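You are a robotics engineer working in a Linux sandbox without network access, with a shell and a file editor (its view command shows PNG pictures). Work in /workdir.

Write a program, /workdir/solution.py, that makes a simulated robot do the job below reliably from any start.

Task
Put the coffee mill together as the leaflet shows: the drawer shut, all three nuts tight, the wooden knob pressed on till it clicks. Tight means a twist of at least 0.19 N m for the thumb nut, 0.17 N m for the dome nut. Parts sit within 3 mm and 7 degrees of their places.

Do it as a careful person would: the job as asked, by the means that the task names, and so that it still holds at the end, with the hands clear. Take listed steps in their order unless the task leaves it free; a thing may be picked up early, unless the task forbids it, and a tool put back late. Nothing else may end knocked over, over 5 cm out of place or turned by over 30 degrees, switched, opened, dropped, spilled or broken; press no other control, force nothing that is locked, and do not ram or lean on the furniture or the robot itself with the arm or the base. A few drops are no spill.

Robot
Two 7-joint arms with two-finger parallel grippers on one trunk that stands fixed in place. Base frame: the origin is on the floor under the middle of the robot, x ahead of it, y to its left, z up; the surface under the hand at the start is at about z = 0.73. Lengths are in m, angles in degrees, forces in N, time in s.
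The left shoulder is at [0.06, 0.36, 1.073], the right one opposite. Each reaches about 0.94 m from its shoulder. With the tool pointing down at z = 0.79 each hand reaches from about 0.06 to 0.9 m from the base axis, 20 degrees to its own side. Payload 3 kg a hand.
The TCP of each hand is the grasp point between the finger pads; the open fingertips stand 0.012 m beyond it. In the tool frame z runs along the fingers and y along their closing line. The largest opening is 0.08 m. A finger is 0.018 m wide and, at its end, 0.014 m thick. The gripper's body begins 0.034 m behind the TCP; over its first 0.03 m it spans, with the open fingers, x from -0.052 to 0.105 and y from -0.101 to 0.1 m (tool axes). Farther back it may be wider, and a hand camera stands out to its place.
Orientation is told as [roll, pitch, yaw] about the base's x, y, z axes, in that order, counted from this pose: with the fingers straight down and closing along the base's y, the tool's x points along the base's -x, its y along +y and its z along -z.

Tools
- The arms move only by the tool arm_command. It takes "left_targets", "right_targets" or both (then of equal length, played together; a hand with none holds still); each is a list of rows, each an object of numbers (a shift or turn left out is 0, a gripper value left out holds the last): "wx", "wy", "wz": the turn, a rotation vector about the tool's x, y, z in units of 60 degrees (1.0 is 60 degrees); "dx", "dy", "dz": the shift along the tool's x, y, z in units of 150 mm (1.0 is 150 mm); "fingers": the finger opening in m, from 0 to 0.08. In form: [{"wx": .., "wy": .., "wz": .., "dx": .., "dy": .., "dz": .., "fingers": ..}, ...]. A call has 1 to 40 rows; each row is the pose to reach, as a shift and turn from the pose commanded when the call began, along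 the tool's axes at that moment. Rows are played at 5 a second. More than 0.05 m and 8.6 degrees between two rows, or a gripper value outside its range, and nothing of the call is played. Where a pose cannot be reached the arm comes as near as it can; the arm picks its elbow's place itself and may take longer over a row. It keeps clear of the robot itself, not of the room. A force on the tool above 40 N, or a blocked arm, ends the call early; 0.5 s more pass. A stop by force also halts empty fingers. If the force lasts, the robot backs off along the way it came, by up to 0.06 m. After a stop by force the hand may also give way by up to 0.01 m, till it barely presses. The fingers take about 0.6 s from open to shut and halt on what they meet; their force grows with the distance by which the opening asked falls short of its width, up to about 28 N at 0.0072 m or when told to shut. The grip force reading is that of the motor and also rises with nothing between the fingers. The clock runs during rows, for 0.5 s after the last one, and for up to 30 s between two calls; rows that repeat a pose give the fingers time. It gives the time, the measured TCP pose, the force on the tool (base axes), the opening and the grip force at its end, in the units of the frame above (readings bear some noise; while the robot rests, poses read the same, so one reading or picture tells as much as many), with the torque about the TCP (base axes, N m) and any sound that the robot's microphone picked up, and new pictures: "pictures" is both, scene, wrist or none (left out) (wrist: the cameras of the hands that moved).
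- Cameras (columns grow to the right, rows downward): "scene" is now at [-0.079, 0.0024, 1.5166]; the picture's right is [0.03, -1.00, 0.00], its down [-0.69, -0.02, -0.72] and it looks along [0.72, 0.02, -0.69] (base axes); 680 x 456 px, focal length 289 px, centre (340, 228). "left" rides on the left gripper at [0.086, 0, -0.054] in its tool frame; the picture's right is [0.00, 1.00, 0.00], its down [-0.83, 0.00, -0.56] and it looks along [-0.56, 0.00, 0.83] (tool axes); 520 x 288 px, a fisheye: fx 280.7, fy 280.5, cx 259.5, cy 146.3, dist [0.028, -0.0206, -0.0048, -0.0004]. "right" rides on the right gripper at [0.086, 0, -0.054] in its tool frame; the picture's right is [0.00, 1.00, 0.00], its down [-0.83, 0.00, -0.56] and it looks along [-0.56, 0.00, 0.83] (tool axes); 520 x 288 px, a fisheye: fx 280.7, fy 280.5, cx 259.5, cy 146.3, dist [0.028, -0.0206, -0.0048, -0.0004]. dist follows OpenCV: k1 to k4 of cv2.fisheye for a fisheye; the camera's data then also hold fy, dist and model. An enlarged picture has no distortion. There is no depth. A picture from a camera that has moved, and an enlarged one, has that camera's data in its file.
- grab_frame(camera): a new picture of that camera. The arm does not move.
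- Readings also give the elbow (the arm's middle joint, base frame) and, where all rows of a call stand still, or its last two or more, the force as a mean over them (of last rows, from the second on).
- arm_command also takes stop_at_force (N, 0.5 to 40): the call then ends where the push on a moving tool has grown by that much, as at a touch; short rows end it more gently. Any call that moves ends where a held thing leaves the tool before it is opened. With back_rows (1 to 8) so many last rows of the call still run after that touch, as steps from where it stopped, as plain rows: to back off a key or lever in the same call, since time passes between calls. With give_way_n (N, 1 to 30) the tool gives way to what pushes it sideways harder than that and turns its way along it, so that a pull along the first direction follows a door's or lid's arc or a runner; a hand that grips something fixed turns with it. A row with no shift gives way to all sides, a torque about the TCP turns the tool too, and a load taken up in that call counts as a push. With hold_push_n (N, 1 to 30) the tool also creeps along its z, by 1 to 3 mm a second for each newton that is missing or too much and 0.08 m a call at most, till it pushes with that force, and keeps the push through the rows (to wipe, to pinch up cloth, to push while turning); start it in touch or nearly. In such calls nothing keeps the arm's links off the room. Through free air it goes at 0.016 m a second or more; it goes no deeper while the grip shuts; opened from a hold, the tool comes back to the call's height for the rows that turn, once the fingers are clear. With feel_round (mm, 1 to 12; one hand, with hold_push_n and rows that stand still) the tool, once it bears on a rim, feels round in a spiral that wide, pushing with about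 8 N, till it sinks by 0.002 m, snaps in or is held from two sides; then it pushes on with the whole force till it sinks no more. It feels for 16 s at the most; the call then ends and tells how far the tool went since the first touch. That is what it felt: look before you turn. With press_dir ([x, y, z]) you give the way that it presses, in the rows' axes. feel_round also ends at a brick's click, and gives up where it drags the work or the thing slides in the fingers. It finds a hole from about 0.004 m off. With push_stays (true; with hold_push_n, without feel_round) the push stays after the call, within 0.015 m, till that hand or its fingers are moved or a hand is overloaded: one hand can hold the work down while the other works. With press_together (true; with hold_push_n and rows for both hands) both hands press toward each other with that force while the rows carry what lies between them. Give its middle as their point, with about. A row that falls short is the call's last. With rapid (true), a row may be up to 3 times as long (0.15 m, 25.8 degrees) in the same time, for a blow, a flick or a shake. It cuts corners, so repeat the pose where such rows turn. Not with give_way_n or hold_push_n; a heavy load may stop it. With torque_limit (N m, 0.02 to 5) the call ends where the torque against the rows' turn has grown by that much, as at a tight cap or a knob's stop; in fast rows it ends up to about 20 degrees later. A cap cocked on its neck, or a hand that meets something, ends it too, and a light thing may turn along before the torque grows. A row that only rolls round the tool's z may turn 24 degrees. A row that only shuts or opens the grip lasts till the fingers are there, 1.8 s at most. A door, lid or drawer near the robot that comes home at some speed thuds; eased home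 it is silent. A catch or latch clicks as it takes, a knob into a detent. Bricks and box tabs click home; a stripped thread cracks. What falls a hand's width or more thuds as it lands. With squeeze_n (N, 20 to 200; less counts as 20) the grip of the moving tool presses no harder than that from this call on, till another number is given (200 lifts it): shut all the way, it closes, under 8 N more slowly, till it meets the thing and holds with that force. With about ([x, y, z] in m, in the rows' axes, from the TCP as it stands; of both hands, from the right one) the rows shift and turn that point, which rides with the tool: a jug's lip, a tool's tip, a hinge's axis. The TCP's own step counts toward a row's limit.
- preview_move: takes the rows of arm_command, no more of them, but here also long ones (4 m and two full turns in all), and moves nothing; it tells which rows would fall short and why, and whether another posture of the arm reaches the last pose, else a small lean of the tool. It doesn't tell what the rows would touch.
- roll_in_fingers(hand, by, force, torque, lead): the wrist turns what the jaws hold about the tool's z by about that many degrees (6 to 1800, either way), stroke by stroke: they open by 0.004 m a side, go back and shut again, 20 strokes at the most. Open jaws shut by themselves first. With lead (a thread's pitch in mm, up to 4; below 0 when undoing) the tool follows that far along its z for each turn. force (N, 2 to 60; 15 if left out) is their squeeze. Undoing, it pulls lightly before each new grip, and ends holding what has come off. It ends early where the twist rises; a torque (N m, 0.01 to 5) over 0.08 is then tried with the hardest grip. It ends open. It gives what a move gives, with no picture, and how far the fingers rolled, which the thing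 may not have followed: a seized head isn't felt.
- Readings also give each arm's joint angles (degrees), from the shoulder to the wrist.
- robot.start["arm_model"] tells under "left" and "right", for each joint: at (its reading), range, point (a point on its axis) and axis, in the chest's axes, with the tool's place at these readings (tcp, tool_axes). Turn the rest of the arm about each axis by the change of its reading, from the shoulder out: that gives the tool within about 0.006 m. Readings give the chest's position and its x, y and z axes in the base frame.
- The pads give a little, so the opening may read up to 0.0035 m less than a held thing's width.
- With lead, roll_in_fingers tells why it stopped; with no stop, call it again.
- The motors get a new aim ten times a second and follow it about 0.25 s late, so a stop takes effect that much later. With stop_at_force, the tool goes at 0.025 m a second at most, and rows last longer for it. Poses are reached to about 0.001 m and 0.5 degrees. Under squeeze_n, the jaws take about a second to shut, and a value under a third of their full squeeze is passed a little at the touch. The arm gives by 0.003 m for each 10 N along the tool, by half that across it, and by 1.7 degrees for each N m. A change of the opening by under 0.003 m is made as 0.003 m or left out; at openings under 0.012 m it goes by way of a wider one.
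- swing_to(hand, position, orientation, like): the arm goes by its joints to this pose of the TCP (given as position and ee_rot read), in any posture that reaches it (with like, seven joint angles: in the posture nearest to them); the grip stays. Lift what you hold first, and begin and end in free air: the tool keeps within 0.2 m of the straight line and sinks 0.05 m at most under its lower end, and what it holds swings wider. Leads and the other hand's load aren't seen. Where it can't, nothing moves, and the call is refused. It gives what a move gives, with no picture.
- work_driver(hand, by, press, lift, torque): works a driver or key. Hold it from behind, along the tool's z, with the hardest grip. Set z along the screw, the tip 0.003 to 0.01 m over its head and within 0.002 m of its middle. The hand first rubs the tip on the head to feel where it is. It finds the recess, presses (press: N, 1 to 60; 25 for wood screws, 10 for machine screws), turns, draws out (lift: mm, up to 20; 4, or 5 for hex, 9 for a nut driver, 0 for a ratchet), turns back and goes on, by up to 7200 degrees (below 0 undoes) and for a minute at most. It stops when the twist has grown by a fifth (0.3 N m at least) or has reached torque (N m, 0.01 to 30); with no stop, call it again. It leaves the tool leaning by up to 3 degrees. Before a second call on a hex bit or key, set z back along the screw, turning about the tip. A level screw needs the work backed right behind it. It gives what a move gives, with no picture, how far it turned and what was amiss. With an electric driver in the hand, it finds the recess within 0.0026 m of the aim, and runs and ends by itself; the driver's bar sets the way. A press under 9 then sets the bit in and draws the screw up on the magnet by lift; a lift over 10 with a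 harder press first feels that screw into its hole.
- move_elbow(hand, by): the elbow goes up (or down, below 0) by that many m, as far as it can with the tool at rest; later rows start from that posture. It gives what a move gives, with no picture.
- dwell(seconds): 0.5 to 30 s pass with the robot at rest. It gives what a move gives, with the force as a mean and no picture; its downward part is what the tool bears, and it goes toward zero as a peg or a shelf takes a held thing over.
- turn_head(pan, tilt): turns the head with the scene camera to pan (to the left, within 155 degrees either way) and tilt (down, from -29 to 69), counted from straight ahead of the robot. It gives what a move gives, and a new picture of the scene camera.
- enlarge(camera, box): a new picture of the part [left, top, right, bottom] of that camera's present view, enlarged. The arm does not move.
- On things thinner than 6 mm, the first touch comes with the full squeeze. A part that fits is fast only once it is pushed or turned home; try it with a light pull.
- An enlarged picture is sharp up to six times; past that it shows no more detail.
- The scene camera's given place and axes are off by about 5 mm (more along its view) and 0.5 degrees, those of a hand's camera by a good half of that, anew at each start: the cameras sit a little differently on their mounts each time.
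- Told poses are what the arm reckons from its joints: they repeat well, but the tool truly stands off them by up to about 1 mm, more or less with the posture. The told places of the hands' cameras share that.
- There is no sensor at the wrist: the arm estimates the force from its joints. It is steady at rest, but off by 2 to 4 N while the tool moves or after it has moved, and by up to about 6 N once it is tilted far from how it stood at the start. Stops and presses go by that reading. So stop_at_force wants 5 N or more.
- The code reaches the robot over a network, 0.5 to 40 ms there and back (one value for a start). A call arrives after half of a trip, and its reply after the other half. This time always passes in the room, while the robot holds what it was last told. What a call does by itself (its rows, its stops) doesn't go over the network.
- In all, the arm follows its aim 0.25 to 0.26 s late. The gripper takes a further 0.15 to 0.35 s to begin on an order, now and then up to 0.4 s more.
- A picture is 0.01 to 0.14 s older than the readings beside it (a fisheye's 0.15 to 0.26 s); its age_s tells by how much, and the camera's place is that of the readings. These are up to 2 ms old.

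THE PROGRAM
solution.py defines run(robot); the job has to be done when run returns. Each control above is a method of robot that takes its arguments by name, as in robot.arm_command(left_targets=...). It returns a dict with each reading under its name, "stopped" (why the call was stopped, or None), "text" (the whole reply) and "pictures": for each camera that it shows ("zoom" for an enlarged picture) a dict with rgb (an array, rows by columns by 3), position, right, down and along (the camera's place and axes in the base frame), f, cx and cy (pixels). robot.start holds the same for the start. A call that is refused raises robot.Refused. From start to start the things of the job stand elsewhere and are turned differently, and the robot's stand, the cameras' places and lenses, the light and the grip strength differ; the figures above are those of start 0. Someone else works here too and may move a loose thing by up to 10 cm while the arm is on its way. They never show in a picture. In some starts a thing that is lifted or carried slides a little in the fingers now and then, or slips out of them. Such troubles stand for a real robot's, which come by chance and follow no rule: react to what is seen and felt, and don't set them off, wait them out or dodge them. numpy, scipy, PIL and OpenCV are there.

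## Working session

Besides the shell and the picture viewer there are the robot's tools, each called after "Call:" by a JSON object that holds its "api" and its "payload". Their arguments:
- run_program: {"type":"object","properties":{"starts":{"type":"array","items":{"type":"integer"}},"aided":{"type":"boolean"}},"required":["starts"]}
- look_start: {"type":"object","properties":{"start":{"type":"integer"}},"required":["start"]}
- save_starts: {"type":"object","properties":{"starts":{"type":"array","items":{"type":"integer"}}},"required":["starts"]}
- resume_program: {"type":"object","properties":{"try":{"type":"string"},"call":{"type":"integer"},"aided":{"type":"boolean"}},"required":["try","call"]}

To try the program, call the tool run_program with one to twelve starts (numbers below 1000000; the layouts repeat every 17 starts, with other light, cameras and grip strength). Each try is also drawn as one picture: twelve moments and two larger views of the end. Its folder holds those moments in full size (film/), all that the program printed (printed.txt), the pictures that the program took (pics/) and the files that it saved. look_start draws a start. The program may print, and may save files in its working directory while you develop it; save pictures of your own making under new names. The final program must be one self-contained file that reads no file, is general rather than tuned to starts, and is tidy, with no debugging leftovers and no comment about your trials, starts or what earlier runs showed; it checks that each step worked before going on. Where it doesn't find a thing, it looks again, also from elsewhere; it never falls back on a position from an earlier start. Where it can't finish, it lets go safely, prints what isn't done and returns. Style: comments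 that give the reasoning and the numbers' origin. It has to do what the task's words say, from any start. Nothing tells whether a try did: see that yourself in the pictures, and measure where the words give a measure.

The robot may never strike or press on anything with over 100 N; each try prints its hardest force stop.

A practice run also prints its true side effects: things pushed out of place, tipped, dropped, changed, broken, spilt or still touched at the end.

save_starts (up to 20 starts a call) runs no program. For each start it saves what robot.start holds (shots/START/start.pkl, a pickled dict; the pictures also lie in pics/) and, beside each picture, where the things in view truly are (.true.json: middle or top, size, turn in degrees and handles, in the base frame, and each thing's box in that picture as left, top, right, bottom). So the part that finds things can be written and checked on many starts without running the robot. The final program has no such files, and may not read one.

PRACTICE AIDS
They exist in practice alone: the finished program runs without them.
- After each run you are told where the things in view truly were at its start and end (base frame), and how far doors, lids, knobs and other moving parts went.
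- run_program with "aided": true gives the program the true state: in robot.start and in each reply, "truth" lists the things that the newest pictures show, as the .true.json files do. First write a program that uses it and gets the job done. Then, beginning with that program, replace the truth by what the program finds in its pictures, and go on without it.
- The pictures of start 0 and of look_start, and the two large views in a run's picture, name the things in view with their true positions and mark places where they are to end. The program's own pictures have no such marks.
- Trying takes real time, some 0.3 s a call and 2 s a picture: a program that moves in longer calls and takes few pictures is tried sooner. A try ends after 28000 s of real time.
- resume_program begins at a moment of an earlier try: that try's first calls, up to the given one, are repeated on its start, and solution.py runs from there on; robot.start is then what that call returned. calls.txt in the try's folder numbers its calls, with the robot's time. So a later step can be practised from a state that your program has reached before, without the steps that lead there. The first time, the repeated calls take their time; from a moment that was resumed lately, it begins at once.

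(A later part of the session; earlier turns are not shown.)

```bash
cd /workdir; cat dev/dbg.py dev/mk.sh dev/x15.py dev/x16.py
```

```text
# ---- development helpers (not part of the final program)
import pickle, os, time
SHAPES={'mill case':CASE,'mill drawer':DRAWER,'ring burr':RING_BURR,'cone burr':CONE_BURR,'copper hopper':HOPPER,'brass bush':BUSH,'setting ring':SETTING_RING,'steel collar':COLLAR,'crank':CRANK,'thumb nut':THUMB_NUT,'dome nut':DOME_NUT,'wooden knob':KNOB}
def true_pose(t):
    sh=SHAPES[t['name']]; P=upright([0,0,0],t['yaw']+90); m=P.at(sh.middle)
    return upright([t['centre'][0]-m[0],t['centre'][1]-m[1],t['foot_top_z'][0]],t['yaw']+90)
def truth(link,name,k=0):
    L=[t for t in link.readings.get('truth',[]) if t['name']==name]
    return L[k] if len(L)>k else None
def tsay(link,*names):
    for t in link.readings.get('truth',[]):
        if t['name'] in names: print('   T',t['name'],t['centre'],'yaw',t['yaw']+90,'tilt',t['tilt'],t['foot_top_z'])
def ps(p): return f"({p.p[0]*1000:.2f},{p.p[1]*1000:.2f},{p.p[2]*1000:.2f} r{np.round(Rotation.from_matrix(p.R).as_euler('xyz',degrees=True),2).tolist()})"
def say(h,tag='',goal=None):
    r=h.link.readings
    e='' if goal is None else f" err {np.round((h.pose.p-goal.p)*1000,2).tolist()} {np.round(turn_vector(h.pose.R@goal.R.T),2).tolist()}"
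    print(f"{tag} {h.side[0]} t{r['clock']:.0f} {ps(h.pose)}{e} F{h.read('contact_force')} T{h.read('ft_torque')} gap {h.gap} {h.read('grasp_force')}", (r['stopped'] or '')[:130])
def extra(h):
    t=h.link.readings['text'].split('\n')
    print('   |',' | '.join(x for x in t if not x.startswith(('left','right','chest','head','clock','truth')))[:600])
_n=[0]
def draw(v,items,tag=''):
    im=(255*(v.rgb/255.)**0.7).astype(np.uint8).copy()
    for sh,po in items:
        _,px,n=v.outline(sh,po)
        for p in px: cv2.circle(im,tuple(np.round(p*16).astype(int)),14,(0,255,255),-1,cv2.LINE_AA,4)
    _n[0]+=1
    cv2.imwrite(f'v{_n[0]:03d}_{tag}.jpg',im[::-1,::-1,::-1])
def shot(link,cam,box=None,tag=''):
    r=link.call('enlarge',camera=cam,box=box)['pictures']['zoom'] if box else link.robot.grab_frame(camera=cam)['pictures'][cam]
    _n[0]+=1; im=(255*(r['rgb']/255.)**0.7).astype(np.uint8)
    cv2.imwrite(f'v{_n[0]:03d}_{tag}.jpg',im[:,:,::-1] if cam=='scene' else im[::-1,::-1,::-1])
NAMES={id(v):k.split()[-1] if k.split()[-1] not in('burr','nut') else k.split()[0] for k,v in SHAPES.items()}
TRUE={'case':'mill case','drawer':'mill drawer','hopper':'copper hopper'}
_fit=fit_shape; VERB=[1]; KEEP=[1]; LAST=[]
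def fit_shape(views,shape,pose,spread,reach,mount_spread=(0,)*6):
    f=_fit(views,shape,pose,spread,reach,mount_spread); LAST.append((f,views[-1],shape)); del LAST[:-5]
    if VERB[0] and not isinstance(views[0],Plan):
        nm=NAMES.get(id(shape),'?')
        d=(f.pose.p-pose.p)*1000
        print(f"  fit[{_n[0]+1}] {nm} {ps(f.pose)} d{np.round(d,2).tolist()} sup{np.round(f.support,2).tolist()}"+(f" mount {ps(f.mount)}" if any(mount_spread) else ''))
        if KEEP[0]: pickle.dump((nm,pk(f.pose),pk(f.mount),[(v.rgb,pk(v.camera),v.f,v.centre,[(NAMES.get(id(a)),pk(b)) for a,b in v.screens]) for v in views]),open(f'f{_n[0]+1:03d}_{nm}.pkl','wb'))
        v=views[-1]; c=v.camera; v.camera=c@f.mount; draw(v,[(shape,f.pose)],nm); v.camera=c
    return f
_go=Hand.go
def go(self,*a,**k):
    r=_go(self,*a,**k)
    if not r or 'feel_round' in k: say(self,'  STOP')
    return r
Hand.go=go
def from_truth(job):
    seen={}
    for p in job.bench.parts:
        nm=TRUE.get(p.name,p.name); k=seen.get(nm,0); seen[nm]=k+1
        t=truth(job.link,nm,k)
        if t: p.pose=true_pose(t)
def pk(p): return None if p is None else (p.p,p.R)
def upk(t): return None if t is None else Pose(*t)
def save_state(job,tag):
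    P=job.bench.parts
    st=dict(parts=[(pk(p.place),p.held,p.base is not None,p.done) for p in P],hands=[(pk(h.eye),pk(h.aim),P.index(h.part) if h.part else None,pk(h.held),h.lens,pk(h.told_eye),h.grip and (P.index(h.part) if h.part else None,pk(h.grip.pose))) for h in job.hands],calls=CALLS[0],site=pk(job.bench.site))
    pickle.dump(st,open(f'state_{tag}.pkl','wb')); print('== state',tag,'call',CALLS[0],'t',job.link.readings['clock'],f'cpu {time.process_time():.0f}')
CALLS=[0]; _call=Link.call
def call(self,name,**k):
    CALLS[0]+=1; return _call(self,name,**k)
Link.call=call
def load_state(robot,cls,path):
    st=pickle.load(open(path,'rb')); CALLS[0]=st['calls']
    robot.start=dict(robot.start); pics={}
    for s,h in zip(('left','right'),st['hands']): pics[s]=h[4]
    robot.start['pictures']=pics
    job=cls(robot)
    for p,(a,b,c,d) in zip(job.bench.parts,st['parts']): p.place,p.held,p.base,p.done=upk(a),b,job.bench.case if c else None,d
    job.bench.site=upk(st['site'])
    for h,(e,a,l,s,_,te,g) in zip(job.hands,st['hands']):
        h.told_eye,h.eye,h.aim,h.held=upk(te),upk(e),upk(a),upk(s); h.part=None if l is None else job.bench.parts[l]
        if h.part: h.grip=Grip(h,h.part.holds[0],upk(g[1]) if isinstance(g,tuple) else h.held.inverse())
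    return job

_inh=Handler.check_load
def check_load(self,h):
    was=h.held; VERB[0]=0; LAST.clear()
    try: return _inh(self,h)
    finally:
        VERB[0]=1; f,v,sh=max(LAST,key=lambda r:r[0].support[0]+0.05*(r is LAST[0]))
        print(f'  load[{_n[0]+1}]',h.part.name,ps(was),'seen d',np.round((f.pose.p-was.p)*1000,2).tolist(),np.round(turn_vector(f.pose.R@was.R.T),2).tolist(),np.round([r[0].support[0] for r in LAST],2).tolist(),'SLID' if h.held is not was else '','gap',h.gap)
        draw(v,[(sh,f.pose)],'held')
Handler.check_load=check_load
def attempt(f):
    import traceback
    try: f()
    except Exception: print(traceback.format_exc()[-700:])
_re=Hand.raise_elbow
def raise_elbow(self):
    e=self.read('elbow'); t=self.link.readings['clock']; _re(self)
    if self.link.readings['clock']!=t: print('  elbow',self.side,np.round(e,2).tolist(),'->',np.round(self.read('elbow'),2).tolist(),f"{self.link.readings['clock']-t:.1f}s")
Hand.raise_elbow=raise_elbow

TRUTH={}
def call(self,name,**k):
    CALLS[0]+=1; r=_call(self,name,**k)
    if name=='roll_in_fingers': print('  roll',r.get('fingers rolled'),r['stopped'])
    for nm in {t['name'] for t in r.get('truth',[])}: TRUTH[nm]=[t for t in r['truth'] if t['name']==nm]
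    for key in r:
        if not key.startswith(('left','right','chest','head','clock','truth','text','pictures','stopped','fingers rolled','strokes','arm_model','stops so far')) and r[key]: print(f"  KEY t{r.get('clock')} call {CALLS[0]}",key,str(r[key])[:200])
    return r
Link.call=call
def tshort(*names):
    for n in names or TRUTH:
        for t in TRUTH.get(n,[]):
            if n in SHAPES: print('   T',n,t['centre'],'yaw',t['yaw']+90,'tilt',t['tilt'],t['foot_top_z'])
_lower=Handler.lower
def lower(self,hand,seat,*a,**k):
    r=_lower(self,hand,seat,*a,**k); print(f'  lowered {hand.part.name}: {(hand.load.p[2]-seat.p[2])*1000:.2f} above, F',hand.read('contact_force')); return r
Handler.lower=lower
_take=Handler.take
def take(self,part,grip):
    print(f"  take {part.name} {grip.hand.side} t{self.link.readings['clock']:.0f}",ps(part.pose@grip.pose)); _take(self,part,grip); print('  taken gap',grip.hand.gap,grip.hand.read('grasp_force'))
Handler.take=take
_survey=Handler.survey
def survey(self):
    r=_survey(self); row=[]
    for p in self.bench.parts:
        T=TRUTH.get(TRUE.get(p.name,p.name))
        if not p.place: row.append(p.name+' MISSING')
        elif T and not p.base and not p.held:
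            e=min(flat(true_pose(t).p-p.pose.p) for t in T)*1000
            if e>4: row.append(f'{p.name} {e:.0f}')
    print(f"  survey t{self.link.readings['clock']:.0f}",row)
    for h in r:
        for pl in r[h]: _n[0]+=1; cv2.imwrite(f'v{_n[0]:03d}_plan.jpg',pl.rgb[...,::-1])
    return r
Handler.survey=survey
_travel=Bench.travel
def travel(self,hand,goal,*a,**k):
    try: _travel(self,hand,goal,*a,**k)
    except Astray: say(hand,'  LOST'); raise
    except Trouble: say(hand,'  MISS',goal); print('   joints',hand.read('joint angles'),hand.link.readings['text'][:200].replace('\n',' ')); raise
Bench.travel=travel
_recover=Job.recover
def recover(self,trouble):
    print(f"  RECOVER t{self.link.readings['clock']:.0f} call {CALLS[0]}"); shot(self.link,'scene',[200,130,500,330],'recover')
    SUM.append(f'[{trouble}]')
    if isinstance(trouble,Astray): tshort(TRUE.get(trouble.part.name,trouble.part.name))
    _recover(self,trouble)
Job.recover=recover
SUM=[]
def play(J,first=0,last=99):
    r=_play(J,first,last); shot(J.link,'scene',[250,150,430,300],'end'); tshort()
    print(' '*3000); print('SUMMARY',r,' '.join(SUM))
def _play(J,first=0,last=99):
    import traceback
    for k,(name,part,step) in enumerate(J.steps()):
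        if first<=k<=last:
            print(f'#{k} {name}'); SUM.append(f"#{k}:{J.link.readings['clock']:.0f}")
            try: J.attempt(step)
            except Exception as e: print(traceback.format_exc()[-900:]); SUM.append(repr(e)); shot(J.link,'scene',[200,130,500,330],'fail'); return False
            if part: part.done=True; tshort(TRUE.get(part.name,part.name),*(['mill case'] if part.base else []))
            save_state(J,str(k))
    return True
#!/bin/bash
# mk.sh EXPERIMENT : builds solution.py from the modules, the helpers and an experiment
cd /workdir; cat src/[0-9]*.py dev/dbg.py "$@" > solution.py; python3 -m py_compile solution.py
def run(robot):
    KEEP[0]=0; play(Job(robot))
def run(robot):
    KEEP[0]=0; play(load_state(robot,Job,'/workdir/runs/028_start0/state_5.pkl'),6)
```

```bash
cd /workdir; sed -n '/^#7/,$p' runs/030_start0/printed.txt | cut -c1-260 | grep -v '^ *$' | head -150
```

```text
#7 tightening the near thumb nut
  fit[51] case (653.49,90.89,729.54 r[0.0, 0.0, -0.1]) d[0.34, 0.71, 0.0] sup[0.86, 0.76]
  fit[52] case (653.89,90.88,730.11 r[0.0, 0.0, -0.16]) d[0.74, -0.31, 0.57] sup[0.86, 0.65]
  take thumb nut left t443 (596.23,310.46,753.00 r[0.0, 0.0, -20.28])
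  fit[53] thumb (596.14,309.55,729.98 r[0.0, 0.0, 0.0]) d[-0.09, -0.91, -0.02] sup[0.9, 0.95]
  fit[54] thumb (596.14,309.55,729.98 r[0.0, 0.0, 0.0]) d[-0.09, -0.91, -0.02] sup[0.9, 0.95]
  elbow left [0.27, 0.27, 1.3] -> [0.28, 0.3, 1.31] 1.3s
  fit[55] thumb (595.57,309.66,730.46 r[0.0, 0.0, 0.0]) d[-0.57, 0.1, 0.48] sup[0.97]
  taken gap 0.0236 27.7
  fit[56] case (653.87,90.71,729.70 r[0.0, 0.0, -0.1]) d[0.38, -0.18, 0.15] sup[0.8]
  load[57] thumb nut (-0.09,-0.04,-22.12 r[-0.13, -0.06, 20.4]) seen d [-0.27, -0.05, 0.3] [-0.78, -0.41, -0.0] [0.9, 0.92, 0.9]  gap 0.0236
  STOP l t478 (603.20,140.70,848.20 r[0.1, 0.1, -0.3]) F[-0.5, 1.7, -0.1] T[-0.1, 0.11, 0.06] gap 0.0236 28.1 stopped in row 3 (left hand): the force on the tool changed by as much as was asked; the commanded pose now lies on the row's line
  lowered thumb nut: 0.54 above, F [-0.5, 1.7, -0.1]
  fit[58] case (653.26,90.84,729.49 r[0.0, 0.0, -0.07]) d[1.77, -0.05, -0.05] sup[0.88, 0.91]
  fit[59] case (653.73,90.79,730.05 r[0.0, 0.0, -0.14]) d[0.24, -0.1, 0.5] sup[0.9, 0.7]
  fit[60] thumb (603.01,141.09,826.10 r[0.0, 0.0, 0.0]) d[-0.31, 0.19, 0.11] sup[0.79]
  fit[61] thumb (603.26,141.23,825.15 r[0.0, 0.0, 0.0]) d[-0.06, 0.32, 0.16] sup[0.83]
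  fit[62] thumb (603.04,141.15,824.14 r[0.0, 0.0, 0.0]) d[-0.29, 0.25, 0.15] sup[0.83]
  fit[63] thumb (603.14,141.10,823.22 r[0.0, 0.0, 0.0]) d[-0.18, 0.2, 0.23] sup[0.78]
  fit[64] thumb (603.18,141.26,822.17 r[0.0, 0.0, 0.0]) d[-0.14, 0.36, 0.68] sup[0.81]
  fit[65] thumb (603.16,141.58,821.17 r[0.0, 0.0, 0.0]) d[-0.16, 0.68, 0.18] sup[0.81]
  fit[66] thumb (603.20,141.13,820.31 r[0.0, 0.0, 0.0]) d[-0.12, 0.22, 0.32] sup[0.78]
  roll 80.0 None
  fit[67] thumb (603.28,141.37,820.44 r[0.0, 0.0, 0.0]) d[-0.05, 0.47, 0.45] sup[0.85]
  fit[68] thumb (603.18,141.14,820.24 r[0.0, 0.0, 0.0]) d[-0.15, 0.24, 0.25] sup[0.85]
  roll 80.0 None
  fit[69] thumb (603.11,141.04,819.97 r[0.0, 0.0, 0.0]) d[-0.21, 0.14, -0.02] sup[0.8]
  roll 30.0 the twist at the wrist rose to the torque asked for
  fit[70] case (653.19,90.66,729.57 r[0.0, 0.0, -0.58]) d[-1.07, 0.82, 0.09] sup[0.71]
  fit[71] case (653.18,90.66,729.59 r[0.0, 0.0, -0.58]) d[-0.08, -0.18, 0.1] sup[0.71]
  fit[72] thumb (602.71,141.41,820.56 r[0.0, 0.0, -0.58]) d[-0.99, 0.25, 0.98] sup[0.97]
   T thumb nut [0.603, 0.141, 0.831] yaw 16.0 tilt 0 [0.82, 0.842]
   T thumb nut [0.763, 0.297, 0.741] yaw 1.0 tilt 0 [0.73, 0.752]
   T mill case [0.652, 0.09, 0.78] yaw -1.0 tilt 0 [0.73, 0.831]
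== state 7 call 342 t 638.8 cpu 61
#8 tightening the far thumb nut
  fit[73] case (652.19,90.39,729.47 r[0.0, 0.0, -0.54]) d[1.0, -0.27, -0.1] sup[0.87, 0.92]
  fit[74] case (652.20,90.39,729.47 r[0.0, 0.0, -0.54]) d[-0.99, -0.27, -0.1] sup[0.87, 0.92]
  take thumb nut left t646 (762.98,297.60,753.00 r[0.0, 0.0, -20.07])
  elbow left [0.34, 0.31, 1.24] -> [0.33, 0.29, 1.25] 1.3s
  fit[75] thumb (762.98,297.14,730.17 r[0.0, 0.0, 0.0]) d[-0.0, -0.46, 0.17] sup[0.9, 0.89]
  fit[76] thumb (762.98,297.15,730.17 r[0.0, 0.0, 0.0]) d[-0.01, -0.45, 0.17] sup[0.9, 0.89]
  fit[77] thumb (762.18,297.42,730.72 r[0.0, 0.0, 0.0]) d[-0.8, 0.27, 0.56] sup[0.96]
  taken gap 0.0236 28.5
  fit[78] case (651.89,90.09,729.57 r[0.0, 0.0, -0.54]) d[-0.3, -0.3, 0.1] sup[0.97]
  load[79] thumb nut (0.39,0.08,-23.13 r[0.22, 0.03, 19.8]) seen d [0.21, 0.07, 0.23] [-0.05, -1.41, -0.01] [0.86, 0.76, 0.78]  gap 0.0236
  STOP l t678 (702.20,39.70,849.30 r[-0.1, 0.0, 179.7]) F[-1.0, -0.6, -1.3] T[0.15, 0.07, -0.03] gap 0.0236 27.8 stopped in row 3 (left hand): the force on the tool changed by as much as was asked; the commanded pose now lies on the row's line
  lowered thumb nut: 0.70 above, F [-1.0, -0.6, -1.3]
  fit[80] case (651.95,90.46,729.43 r[0.0, 0.0, -0.63]) d[0.76, 0.07, -0.04] sup[0.93, 0.97]
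  fit[81] case (651.95,90.46,729.43 r[0.0, 0.0, -0.63]) d[-0.24, 0.07, -0.04] sup[0.93, 0.97]
  fit[82] thumb (701.53,39.85,826.21 r[0.0, 0.0, 0.0]) d[0.13, -0.06, 0.28] sup[0.82]
  fit[83] thumb (701.48,40.23,825.69 r[0.0, 0.0, 0.0]) d[0.08, 0.31, -0.23] sup[0.81]
  fit[84] thumb (701.31,40.27,824.75 r[0.0, 0.0, 0.0]) d[-0.09, 0.35, -0.18] sup[0.82]
  fit[85] thumb (701.27,40.44,824.04 r[0.0, 0.0, 0.0]) d[-0.13, 0.53, -0.39] sup[0.85]
  fit[86] thumb (701.30,40.01,822.68 r[0.0, 0.0, 0.0]) d[-0.1, 0.09, 0.25] sup[0.87]
  fit[87] thumb (701.39,40.07,821.65 r[0.0, 0.0, 0.0]) d[-0.01, 0.15, 0.22] sup[0.89]
  fit[88] thumb (701.33,40.28,820.87 r[0.0, 0.0, 0.0]) d[-0.07, 0.36, -0.06] sup[0.84]
  fit[89] thumb (701.38,40.39,818.62 r[0.0, 0.0, 0.0]) d[-0.02, 0.47, -0.31] sup[0.5]
  roll 80.0 None
  fit[90] thumb (701.39,40.10,822.53 r[0.0, 0.0, 0.0]) d[-0.02, 0.18, 0.1] sup[0.49]
  roll 36.0 the twist at the wrist rose to the torque asked for
  fit[91] case (656.18,95.28,729.43 r[0.0, 0.0, -0.77]) d[0.23, -0.18, 0.0] sup[0.26]
  fit[92] case (652.51,90.79,729.42 r[0.0, 0.0, -0.12]) d[0.56, 0.33, -0.0] sup[0.24]
the case was not where it should be; trying again
  RECOVER t844 call 426
   T mill case [0.662, 0.101, 0.78] yaw -15.0 tilt 0 [0.73, 0.831]
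  survey t872 []
  fit[98] case (661.94,101.28,729.24 r[0.0, 0.0, -14.81]) d[0.97, -0.68, -0.76] sup[0.94, 0.99]
  fit[99] case (661.94,101.28,729.24 r[0.0, 0.0, -14.81]) d[-1.03, 0.32, -0.76] sup[0.94, 0.99]
  elbow right [0.34, -0.26, 1.22] -> [0.31, -0.23, 1.23] 1.6s
  fit[100] thumb (697.73,40.24,820.38 r[0.0, 0.0, 0.0]) d[0.24, 0.08, 0.64] sup[0.8]
  fit[101] thumb (697.69,40.19,820.36 r[0.0, 0.0, 0.0]) d[0.19, 0.03, -0.38] sup[0.79]
  fit[102] thumb (697.35,40.23,820.49 r[0.0, 0.0, 0.0]) d[-0.15, 0.07, -0.75] sup[0.83]
  fit[103] thumb (697.69,40.34,820.31 r[0.0, 0.0, 0.0]) d[0.19, 0.19, -0.42] sup[0.79]
  fit[104] thumb (697.69,40.25,820.10 r[0.0, 0.0, 0.0]) d[0.19, 0.09, 0.36] sup[0.75]
  fit[105] thumb (697.49,40.22,820.53 r[0.0, 0.0, 0.0]) d[-0.01, 0.06, -0.21] sup[0.81]
  fit[106] thumb (697.56,40.16,820.21 r[0.0, 0.0, 0.0]) d[0.06, 0.01, -0.03] sup[0.84]
  fit[107] thumb (697.53,40.30,820.35 r[0.0, 0.0, 0.0]) d[0.04, 0.15, 0.11] sup[0.84]
  fit[108] thumb (697.62,40.10,820.51 r[0.0, 0.0, 0.0]) d[0.12, -0.06, 0.27] sup[0.74]
  fit[109] thumb (697.72,40.13,820.38 r[0.0, 0.0, 0.0]) d[0.22, -0.02, 0.14] sup[0.73]
  fit[110] thumb (697.64,40.11,820.53 r[0.0, 0.0, 0.0]) d[0.14, -0.05, -0.21] sup[0.76]
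  fit[111] thumb (697.54,40.08,820.20 r[0.0, 0.0, 0.0]) d[0.04, -0.08, -0.04] sup[0.78]
  fit[112] thumb (697.61,40.25,820.37 r[0.0, 0.0, 0.0]) d[0.11, 0.09, -0.37] sup[0.82]
  fit[113] thumb (697.65,39.95,820.56 r[0.0, 0.0, 0.0]) d[0.15, -0.2, -0.18] sup[0.76]
  fit[114] thumb (697.77,40.46,820.44 r[0.0, 0.0, 0.0]) d[0.27, 0.3, -0.3] sup[0.74]
  fit[115] thumb (697.75,40.29,820.54 r[0.0, 0.0, 0.0]) d[0.25, 0.13, -0.2] sup[0.75]
  fit[116] thumb (697.80,40.46,820.41 r[0.0, 0.0, 0.0]) d[0.31, 0.3, -0.33] sup[0.73]
  fit[117] thumb (697.66,40.05,820.54 r[0.0, 0.0, 0.0]) d[0.17, -0.1, -0.2] sup[0.72]
  fit[118] thumb (697.73,40.43,820.58 r[0.0, 0.0, 0.0]) d[0.24, 0.27, -0.16] sup[0.8]
  fit[119] thumb (697.59,40.00,820.58 r[0.0, 0.0, 0.0]) d[0.09, -0.16, -0.66] sup[0.8]
  fit[120] thumb (697.50,39.89,820.56 r[0.0, 0.0, 0.0]) d[-0.0, -0.27, 0.32] sup[0.76]
  fit[121] thumb (697.57,39.94,820.39 r[0.0, 0.0, 0.0]) d[0.07, -0.22, 0.15] sup[0.81]
  fit[122] thumb (697.65,40.14,820.66 r[0.0, 0.0, 0.0]) d[0.16, -0.02, 0.42] sup[0.78]
  fit[123] thumb (697.43,40.08,820.50 r[0.0, 0.0, 0.0]) d[-0.07, -0.08, -0.24] sup[0.79]
  fit[124] thumb (697.66,40.00,820.33 r[0.0, 0.0, 0.0]) d[0.17, -0.16, -0.4] sup[0.78]
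  fit[125] thumb (697.68,39.94,820.31 r[0.0, 0.0, 0.0]) d[0.18, -0.22, -0.43] sup[0.76]
  fit[126] thumb (697.63,40.10,820.28 r[0.0, 0.0, 0.0]) d[0.13, -0.06, 0.04] sup[0.82]
  fit[127] thumb (697.62,39.96,820.34 r[0.0, 0.0, 0.0]) d[0.12, -0.2, -0.4] sup[0.78]
  fit[128] thumb (697.47,40.12,820.36 r[0.0, 0.0, 0.0]) d[-0.02, -0.04, -0.38] sup[0.77]
  fit[129] thumb (697.51,40.21,820.46 r[0.0, 0.0, 0.0]) d[0.02, 0.05, 0.22] sup[0.81]
the thumb nut does not come tight; trying again
  RECOVER t1161 call 612
  fit[131] case (663.33,102.48,729.61 r[0.0, 0.0, -16.14]) d[-0.61, 0.2, 0.37] sup[0.98, 0.98]
  fit[132] case (663.33,102.48,729.61 r[0.0, 0.0, -16.14]) d[1.39, 1.2, 0.37] sup[0.98, 0.98]
  fit[133] thumb (697.76,40.62,820.56 r[0.0, 0.0, 0.0]) d[0.3, 0.07, 0.46] sup[0.82]
  fit[134] thumb (697.61,40.35,820.32 r[0.0, 0.0, 0.0]) d[0.15, -0.2, -0.28] sup[0.8]
  roll 17.0 the twist at the wrist rose to the torque asked for
  fit[135] case (663.12,101.90,729.73 r[0.0, 0.0, -16.05]) d[-0.22, -0.58, 0.13] sup[0.97]
  fit[136] case (663.11,101.90,729.73 r[0.0, 0.0, -16.05]) d[-0.22, -0.58, 0.12] sup[0.97]
  fit[137] thumb (697.69,40.24,820.25 r[0.0, 0.0, -16.05]) d[0.35, 0.21, 0.52] sup[0.9]
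   T thumb nut [0.629, 0.165, 0.831] yaw 1.0 tilt 0 [0.82, 0.842]
   T thumb nut [0.697, 0.04, 0.831] yaw 160.0 tilt 0 [0.82, 0.842]
   T mill case [0.663, 0.103, 0.78] yaw -16.0 tilt 0 [0.73, 0.831]
== state 8 call 638 t 1202.0 cpu 79
#9 fitting the brass bush
  fit[138] cone (663.50,102.45,793.15 r[0.0, 0.0, -14.53]) d[0.39, 0.55, 0.42] sup[0.89, 0.84]
  fit[139] cone (663.50,102.45,793.15 r[0.0, 0.0, -14.53]) d[0.39, 0.55, 0.42] sup[0.89, 0.84]
  take brass bush right t1213 (633.40,-134.18,749.00 r[0.0, 0.0, 21.5])
  fit[140] bush (634.03,-134.42,730.08 r[0.0, 0.0, 0.0]) d[0.63, 0.76, 0.08] sup[0.99, 1.0]
  fit[141] bush (634.03,-134.42,730.07 r[0.0, 0.0, 0.0]) d[0.62, -0.24, 0.07] sup[0.99, 1.0]
  elbow right [0.28, -0.2, 1.26] -> [0.29, -0.22, 1.26] 1.4s
  fit[142] bush (634.50,-134.22,729.81 r[0.0, 0.0, 0.0]) d[0.47, 0.2, -0.27] sup[0.99]
  taken gap 0.0209 28.3
  fit[143] case (663.47,102.50,729.61 r[0.0, 0.0, -16.05]) d[0.36, 0.6, -0.12] sup[0.91]
  load[144] brass bush (-0.38,0.00,-19.22 r[-0.04, 0.09, -21.6]) seen d [1.29, -0.09, -0.82] [-0.09, -1.05, -0.0] [0.92, 0.92, 0.93] SLID gap 0.0209
  STOP r t1256 (663.00,102.70,907.60 r[0.0, 0.8, 29.9]) F[-0.2, -2.0, 2.2] T[0.39, 0.16, 0.31] gap 0.0209 28.3 stopped in row 4 (right hand): the force on the tool changed by as much as was asked; the commanded pose now lies on the row's lin
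  lowered brass bush: 4.00 above, F [-2.2, -2.5, 9.7]
  KEY t1275.2 call 677 the right tool went since the first touch [0.0023, 0.0018, -0.0048]
  STOP r t1275 (665.20,103.60,876.40 r[-0.0, 0.1, 29.7]) F[-5.2, 3.3, 4.5] T[0.31, -0.12, 0.01] gap 0.0207 27.9 
  fit[145] bush (663.89,103.59,856.17 r[0.0, 0.0, 8.39]) d[0.39, 1.14, -0.98] sup[0.95]
   T brass bush [0.663, 0.103, 0.863] yaw -19.0 tilt 0 [0.857, 0.87]
   T mill case [0.664, 0.103, 0.78] yaw -19.0 tilt 0 [0.73, 0.831]
== state 9 call 681 t 1279.8 cpu 81
#10 fitting the setting ring
  fit[146] cone (663.38,103.30,793.35 r[0.0, 0.0, -13.25]) d[-0.12, -0.15, 0.19] sup[0.96, 0.85]
  fit[147] cone (663.38,103.30,793.35 r[0.0, 0.0, -13.29]) d[-0.12, 0.85, 0.2] sup[0.96, 0.85]
  take setting ring right t1287 (693.08,-292.94,743.50 r[0.0, 0.0, 21.05])
  MISS r t1295 (700.70,-296.40,781.30 r[0.0, 0.0, 161.9]) err [7.62, -3.46, -1.7] [0.0, 0.0, 0.85] F[-0.3, -0.6, 1.6] T[0.28, -0.17, 0.2] gap 0.0498 0.1 
   joints [1.0, 41.1, 4.8, 104.3, -5.6, 34.8, -152.6] clock: 1295.1 left_position: [0.4805, 0.3297, 1.0008] left_ee_rot: [0.0, 0.2, -0.1] left_contact_force: [-0.8, 0.9, -1.8] left_mean force: [-0.63, 0.93, -2.0] left_ft_torque: [-0.14, -0.06, -0.02] lef
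a hand did not get where it was sent; trying again
  RECOVER t1295 call 687
  fit[149] cone (663.31,103.14,793.18 r[0.0, 0.0, -11.39]) d[0.93, -0.17, -0.17] sup[0.94, 0.84]
  fit[150] cone (663.32,103.13,793.18 r[0.0, 0.0, -11.4]) d[-0.07, -0.17, -0.17] sup[0.94, 0.84]
  take setting ring right t1312 (693.08,-292.94,743.50 r[0.0, 0.0, 21.05])
  fit[151] ring (693.29,-292.76,730.49 r[0.0, 0.0, 0.0]) d[0.21, 0.18, 0.49] sup[0.82, 0.82]
  fit[152] ring (693.29,-292.76,730.49 r[0.0, 0.0, 0.0]) d[0.21, 0.18, 0.49] sup[0.81, 0.82]
  elbow right [0.31, -0.27, 1.26] -> [0.32, -0.29, 1.26] 1.4s
  fit[153] ring (693.57,-292.88,730.25 r[0.0, 0.0, 0.0]) d[0.28, -0.12, -0.23] sup[0.83]
  taken gap 0.0321 28.4
  fit[154] case (662.73,101.67,729.70 r[0.0, 0.0, -16.05]) d[-0.39, -0.23, -0.03] sup[0.43]
```

```bash
cd /workdir; sed -n '/^#10/,$p' runs/030_start0/printed.txt | cut -c1-230 | grep -v '^ *$' | sed -n '14,70p'; ls runs/030_start0 | grep -v '^v' 
```

```text
  elbow right [0.31, -0.27, 1.26] -> [0.32, -0.29, 1.26] 1.4s
  fit[153] ring (693.57,-292.88,730.25 r[0.0, 0.0, 0.0]) d[0.28, -0.12, -0.23] sup[0.83]
  taken gap 0.0321 28.4
  fit[154] case (662.73,101.67,729.70 r[0.0, 0.0, -16.05]) d[-0.39, -0.23, -0.03] sup[0.43]
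  fit[155] cone (663.28,103.21,792.48 r[0.0, 0.0, -8.63]) d[-0.03, -0.93, -0.7] sup[0.84, 0.73]
  fit[156] cone (663.28,103.21,792.48 r[0.0, 0.0, -8.64]) d[-0.03, 0.07, -0.7] sup[0.84, 0.74]
  fit[157] case (662.40,101.46,729.65 r[0.0, 0.0, -16.05]) d[-0.71, -0.44, -0.08] sup[0.42]
  LOST r t1350 (663.50,103.10,935.40 r[-0.3, 0.2, -6.3]) F[0.0, -0.3, 0.1] T[0.19, 0.07, 0.09] gap 0.0 21.1 stopped in row 6 (right hand): the held thing left the tool; the commanded pose is now the measured one
the setting ring was not where it should be; trying again
  RECOVER t1350 call 719
   T setting ring [0.663, 0.103, 0.874] yaw -12.0 tilt 0 [0.87, 0.878]
  MISS r t1390 (752.00,-164.60,1060.10 r[-4.7, 18.7, -36.7]) err [-48.0, 35.4, 0.1] [-8.96, -13.38, -34.37] F[1.4, -0.3, -0.9] T[0.18, 0.07, -0.1] gap 0.0801 0.1 
   joints [14.6, 59.9, -9.1, 24.8, 19.1, 111.4, 49.3] clock: 1389.9 left_position: [0.4799, 0.3296, 1.0004] left_ee_rot: [0.1, 0.5, -0.2] left_contact_force: [-1.8, -0.2, -4.4] left_ft_torque: [-0.07, -0.03, -0.05] left_finger_gap
a hand did not get where it was sent; trying again
  RECOVER t1390 call 757
  fit[160] cone (663.61,103.15,793.32 r[0.0, 0.0, -9.8]) d[-0.26, 0.58, 0.57] sup[0.88, 0.79]
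  fit[161] cone (663.61,103.15,793.32 r[0.0, 0.0, -9.76]) d[-1.26, -1.42, 0.58] sup[0.89, 0.79]
the setting ring was not where it should be; trying again
  RECOVER t1403 call 767
   T setting ring [0.663, 0.103, 0.874] yaw -12.0 tilt 0 [0.87, 0.878]
  MISS r t1441 (751.80,-164.40,1060.20 r[-4.6, 18.7, -36.4]) err [-48.2, 35.6, 0.2] [-8.83, -13.43, -34.12] F[-1.3, 0.4, -0.5] T[0.14, -0.24, 0.02] gap 0.0801 0.0 
   joints [12.6, 60.5, -1.5, 23.6, 12.8, 111.6, 50.4] clock: 1440.8 left_position: [0.4799, 0.3293, 1.0004] left_ee_rot: [0.1, 0.3, 0.0] left_contact_force: [-1.4, 1.6, -3.1] left_ft_torque: [-0.23, 0.04, 0.09] left_finger_gap: 0.
 recover
    _recover(self,trouble)
    ~~~~~~~~^^^^^^^^^^^^^^
  File "solution.py", line 1661, in recover
    self.survey()
    ~~~~~~~~~~~^^
  File "solution.py", line 1797, in survey
    r=_survey(self); row=[]
  File "solution.py", line 1143, in survey
    plans[hand] += [self.scan(hand, *station) for station in stations]
                    ~~~~~~~~~^^^^^^^^^^^^^^^^
  File "solution.py", line 1131, in scan
    self.bench.travel(hand, stance([x, y * side, z], yaw * side, lean), rest=LOOK_REST, fingers=WIDE)
    ~~~~~~~~~~~~~~~~~^^^^^^^^^^^^^^^^^^^^^^^^^^^^^^^^^^^^^^^^^^^^^^^^^^^^^^^^^^^^^^^^^^^^^^^^^^^^^^^^
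  File "solution.py", line 1811, in travel
    try: _travel(self,hand,goal,*a,**k)
         ~~~~~~~^^^^^^^^^^^^^^^^^^^^^^^
  File "solution.py", line 1047, in travel
    raise Trouble("a hand did not get where it was sent")
<run_path>.Trouble: a hand did not get where it was sent
   T steel collar [0.605, -0.297, 0.735] yaw 18.0 tilt 0 [0.73, 0.74]
   T wooden knob [0.927, -0.17, 0.75] yaw 10.0 tilt 0 [0.73, 0.77]
   T mill drawer [0.64, 0.112, 0.763] yaw -19.0 tilt 0 [0.74, 0.786]
   T copper hopper [0.664, 0.104, 0.838] yaw 26.0 tilt 0 [0.815, 0.862]
   T cone burr [0.663, 0.103, 0.85] yaw -7.0 tilt 0 [0.793, 0.907]
   T ring burr [0.663, 0.103, 0.811] yaw -30.0 tilt 0 [0.799, 0.823]
   T crank [0.747, -0.256, 0.743] yaw -3.0 tilt 0 [0.73, 0.756]
   T dome nut [0.779, -0.36, 0.741] yaw 7.0 tilt 0 [0.73, 0.753]
   T mill case [0.664, 0.103, 0.78] yaw -19.0 tilt 0 [0.73, 0.831]
   T thumb nut [0.632, 0.167, 0.831] yaw -1.0 tilt 0 [0.82, 0.842]
   T thumb nut [0.695, 0.04, 0.831] yaw 158.0 tilt 0 [0.82, 0.842]
   T setting ring [0.663, 0.103, 0.874] yaw -12.0 tilt 0 [0.87, 0.878]
   T brass bush [0.664, 0.103, 0.863] yaw -19.0 tilt 0 [0.857, 0.87]
SUMMARY False #0:0 #1:106 #2:162 #3:202 #4:254 #5:301 #6:346 #7:432 #8:639 [the case was not where it should be] [the thumb nut does not come tight] #9:1202 #10:1280 [a hand did not get where it was sent] [the setting ring was not
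calls.txt
film
film.png
pics
printed.txt
solution.py
state_0.pkl
state_1.pkl
state_2.pkl
state_3.pkl
state_4.pkl
state_5.pkl
state_6.pkl
state_7.pkl
state_8.pkl
state_9.pkl
```

```bash
cd /workdir; sed -n '/^#7/,$p' runs/030_start1/printed.txt | cut -c1-230 | grep -v '^ *$' | sed -n '12,100p'
```

```text
  fit[54] case (654.30,80.22,730.25 r[0.0, 0.0, -0.64]) d[-1.14, -0.16, 0.66] sup[0.74, 0.66]
  fit[55] case (654.30,80.22,730.25 r[0.0, 0.0, -0.64]) d[0.86, -0.16, 0.66] sup[0.75, 0.66]
  fit[56] thumb (604.54,130.97,825.63 r[0.0, 0.0, 0.0]) d[-0.32, 0.2, 0.38] sup[0.87]
  fit[57] thumb (604.62,130.85,824.58 r[0.0, 0.0, 0.0]) d[-0.24, 0.08, 0.33] sup[0.89]
  fit[58] thumb (604.58,130.71,823.69 r[0.0, 0.0, 0.0]) d[-0.28, -0.06, 0.44] sup[0.87]
  fit[59] thumb (604.56,130.89,822.56 r[0.0, 0.0, 0.0]) d[-0.3, 0.12, 0.31] sup[0.86]
  fit[60] thumb (604.59,130.80,821.89 r[0.0, 0.0, 0.0]) d[-0.27, 0.04, 0.14] sup[0.88]
  fit[61] thumb (604.55,130.77,820.89 r[0.0, 0.0, 0.0]) d[-0.31, 0.01, 0.14] sup[0.78]
  roll 80.0 None
  fit[62] thumb (604.66,130.80,820.55 r[0.0, 0.0, 0.0]) d[-0.2, 0.04, 0.3] sup[0.87]
  roll 80.0 None
  fit[63] thumb (604.60,130.56,820.23 r[0.0, 0.0, 0.0]) d[-0.26, -0.21, 0.48] sup[0.9]
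  roll 80.0 None
  fit[64] thumb (604.66,130.87,820.21 r[0.0, 0.0, 0.0]) d[-0.2, 0.11, -0.04] sup[0.87]
  roll 80.0 None
  fit[65] thumb (604.72,130.91,819.85 r[0.0, 0.0, 0.0]) d[-0.13, 0.14, 0.1] sup[0.89]
  roll 58.0 the twist at the wrist rose to the torque asked for
  fit[66] case (654.04,81.01,730.28 r[0.0, 0.0, -0.98]) d[-0.26, 0.79, 0.03] sup[0.77]
  fit[67] case (654.04,81.01,730.28 r[0.0, 0.0, -0.98]) d[-0.26, 0.79, 0.03] sup[0.76]
  fit[68] thumb (604.42,131.20,820.06 r[0.0, 0.0, -0.98]) d[-0.48, -0.66, -0.22] sup[0.94]
   T thumb nut [0.605, 0.132, 0.831] yaw 15.0 tilt 0 [0.82, 0.842]
   T thumb nut [0.636, 0.284, 0.741] yaw 31.0 tilt 0 [0.73, 0.752]
   T mill case [0.654, 0.081, 0.78] yaw -1.0 tilt 0 [0.73, 0.831]
== state 7 call 307 t 591.1 cpu 66
#8 tightening the far thumb nut
  fit[69] case (652.87,79.74,729.62 r[0.0, 0.0, -0.91]) d[0.82, -0.27, -0.66] sup[0.88, 0.9]
  fit[70] case (652.87,79.74,729.62 r[0.0, 0.0, -0.91]) d[-1.17, -1.27, -0.66] sup[0.88, 0.9]
  take thumb nut left t598 (636.70,284.15,753.00 r[0.0, 0.0, -22.49])
  elbow left [0.33, 0.31, 1.25] -> [0.31, 0.27, 1.26] 1.3s
  fit[71] thumb (635.85,283.40,729.89 r[0.0, 0.0, 0.0]) d[0.15, 0.24, -0.11] sup[0.93, 0.9]
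  fit[72] thumb (635.84,283.40,729.89 r[0.0, 0.0, 0.0]) d[-0.85, -0.75, -0.11] sup[0.93, 0.91]
  elbow left [0.29, 0.26, 1.28] -> [0.29, 0.28, 1.29] 1.3s
  fit[73] thumb (635.11,283.90,730.38 r[0.0, 0.0, 0.0]) d[-0.73, 0.5, 0.49] sup[0.96]
  taken gap 0.0238 29.9
  fit[74] case (652.81,79.50,729.94 r[0.0, 0.0, -0.91]) d[-0.05, -0.24, 0.32] sup[0.98]
  load[75] thumb nut (0.27,0.08,-22.51 r[0.26, 0.11, 22.5]) seen d [-0.66, 0.03, 0.3] [0.08, 1.06, -0.0] [0.81, 0.82, 0.83]  gap 0.0238
  STOP l t638 (702.50,29.20,848.50 r[-0.3, 0.0, 179.1]) F[0.8, 0.8, 2.7] T[-0.13, -0.04, -0.08] gap 0.0238 29.4 stopped in row 3 (left hand): the force on the tool changed by as much as was asked; the commanded pose now lies on th
  lowered thumb nut: 0.37 above, F [0.8, 0.8, 2.7]
  fit[76] case (652.59,81.36,729.98 r[0.0, 0.0, -0.78]) d[0.72, -0.37, 0.36] sup[0.86, 1.0]
  fit[77] case (652.59,81.36,729.99 r[0.0, 0.0, -0.78]) d[-0.28, 1.63, 0.36] sup[0.86, 0.99]
  fit[78] thumb (702.08,30.58,826.44 r[0.0, 0.0, 0.0]) d[0.17, -0.1, -0.05] sup[0.8]
  fit[79] thumb (701.80,31.25,825.87 r[0.0, 0.0, 0.0]) d[-0.1, 0.56, -0.11] sup[0.77]
  fit[80] thumb (701.78,31.12,824.68 r[0.0, 0.0, 0.0]) d[-0.12, 0.43, 0.2] sup[0.83]
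  fit[81] thumb (701.75,31.10,823.89 r[0.0, 0.0, 0.0]) d[-0.16, 0.42, -0.09] sup[0.79]
  fit[82] thumb (701.82,31.38,822.88 r[0.0, 0.0, 0.0]) d[-0.09, 0.69, -0.11] sup[0.81]
  fit[83] thumb (701.74,31.28,822.14 r[0.0, 0.0, 0.0]) d[-0.16, 0.59, 0.15] sup[0.85]
  fit[84] thumb (701.81,30.99,820.88 r[0.0, 0.0, 0.0]) d[-0.1, 0.3, -0.1] sup[0.83]
  fit[85] thumb (701.90,31.21,821.02 r[0.0, 0.0, 0.0]) d[-0.0, 0.52, 0.04] sup[0.86]
  fit[86] thumb (701.95,31.22,820.88 r[0.0, 0.0, 0.0]) d[0.04, 0.54, -0.1] sup[0.86]
  fit[87] thumb (701.81,30.49,821.24 r[0.0, 0.0, 0.0]) d[-0.09, -0.2, 0.26] sup[0.84]
  fit[88] thumb (701.87,30.49,829.25 r[0.0, 0.0, 0.0]) d[-0.04, -0.19, 0.27] sup[0.58]
  fit[89] thumb (701.96,30.69,829.39 r[0.0, 0.0, 0.0]) d[0.05, 0.01, 0.41] sup[0.3]
the thumb nut was not where it should be; trying again
  RECOVER t802 call 408
   T thumb nut [0.638, 0.189, 0.831] yaw -12.0 tilt 0 [0.82, 0.842]
   T thumb nut [0.68, 0.054, 0.831] yaw 189.0 tilt 0 [0.82, 0.842]
  MISS r t848 (751.30,-164.20,1059.70 r[-4.7, 18.8, -35.9]) err [-48.7, 35.8, -0.3] [-8.82, -13.34, -33.57] F[1.1, -1.4, 0.5] T[0.02, 0.17, -0.14] gap 0.0799 0.0 
   joints [9.4, 59.2, 10.1, 26.4, 3.1, 110.3, 51.7] clock: 848.3 left_position: [0.4802, 0.3301, 1.0005] left_ee_rot: [0.0, 0.3, -0.1] left_contact_force: [0.9, 0.9, 1.2] left_ft_torque: [-0.05, 0.18, -0.15] left_finger_gap: 0.079
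a hand did not get where it was sent; trying again
  RECOVER t848 call 446
  fit[92] case (657.70,121.35,730.49 r[0.0, 0.0, -28.05]) d[0.95, -1.66, 0.49] sup[0.47, 0.44]
  fit[93] case (657.90,120.70,729.42 r[0.0, 0.0, -27.53]) d[-1.85, 0.68, -0.58] sup[0.59, 0.81]
the thumb nut was not where it should be; trying again
  RECOVER t864 call 456
   T thumb nut [0.638, 0.189, 0.831] yaw -12.0 tilt 0 [0.82, 0.842]
   T thumb nut [0.68, 0.054, 0.831] yaw 189.0 tilt 0 [0.82, 0.842]
  elbow left [0.3, 0.33, 1.29] -> [0.27, 0.28, 1.31] 1.3s
  MISS r t908 (751.90,-163.60,1059.20 r[-4.9, 18.6, -36.9]) err [-48.1, 36.4, -0.8] [-9.19, -13.41, -34.48] F[1.5, -2.6, 0.7] T[0.16, 0.03, -0.09] gap 0.0799 0.1 
   joints [6.3, 58.7, 20.2, 28.7, -4.9, 109.0, 54.5] clock: 908.2 left_position: [0.4803, 0.3302, 1.0006] left_ee_rot: [-0.2, 0.2, 0.0] left_contact_force: [0.8, 0.6, 1.8] left_ft_torque: [-0.1, 0.11, -0.27] left_finger_gap: 0.079
a hand did not get where it was sent; trying again
  RECOVER t908 call 496
  fit[96] case (658.18,120.78,729.95 r[0.0, 0.0, -27.55]) d[0.66, -2.32, -0.05] sup[0.59, 0.85]
  fit[97] case (658.18,120.78,729.95 r[0.0, 0.0, -27.55]) d[-1.34, 0.68, -0.05] sup[0.59, 0.85]
   ~~~~~~~~~^^^^^^
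  File "solution.py", line 1674, in attempt
    raise trouble
  File "solution.py", line 1671, in attempt
    return step()
  File "solution.py", line 1642, in <lambda>
    ("tightening the far thumb nut", bench.thumb_nuts[1], lambda: self.fit_thumb_nut(bench.thumb_nuts[1], STUDS["far"], self.right)),
                                                                  ~~~~~~~~~~~~~~~~~~^^^^^^^^^^^^^^^^^^^^^^^^^^^^^^^^^^^^^^^^^^^^^^^
  File "solution.py", line 1541, in fit_thumb_nut
    nut.rest_on(case, self.put(self.left, nut, locate, seat, STUD_TIP - NUT_SEAT - 6))
                      ~~~~~~~~^^^^^^^^^^^^^^^^^^^^^^^^^^^^^^^^^^^^^^^^^^^^^^^^^^^^^^^
  File "solution.py", line 1359, in put
    self.fetch(part, [hand])
    ~~~~~~~~~~^^^^^^^^^^^^^^
  File "solution.py", line 1271, in fetch
    raise Astray(part)
```

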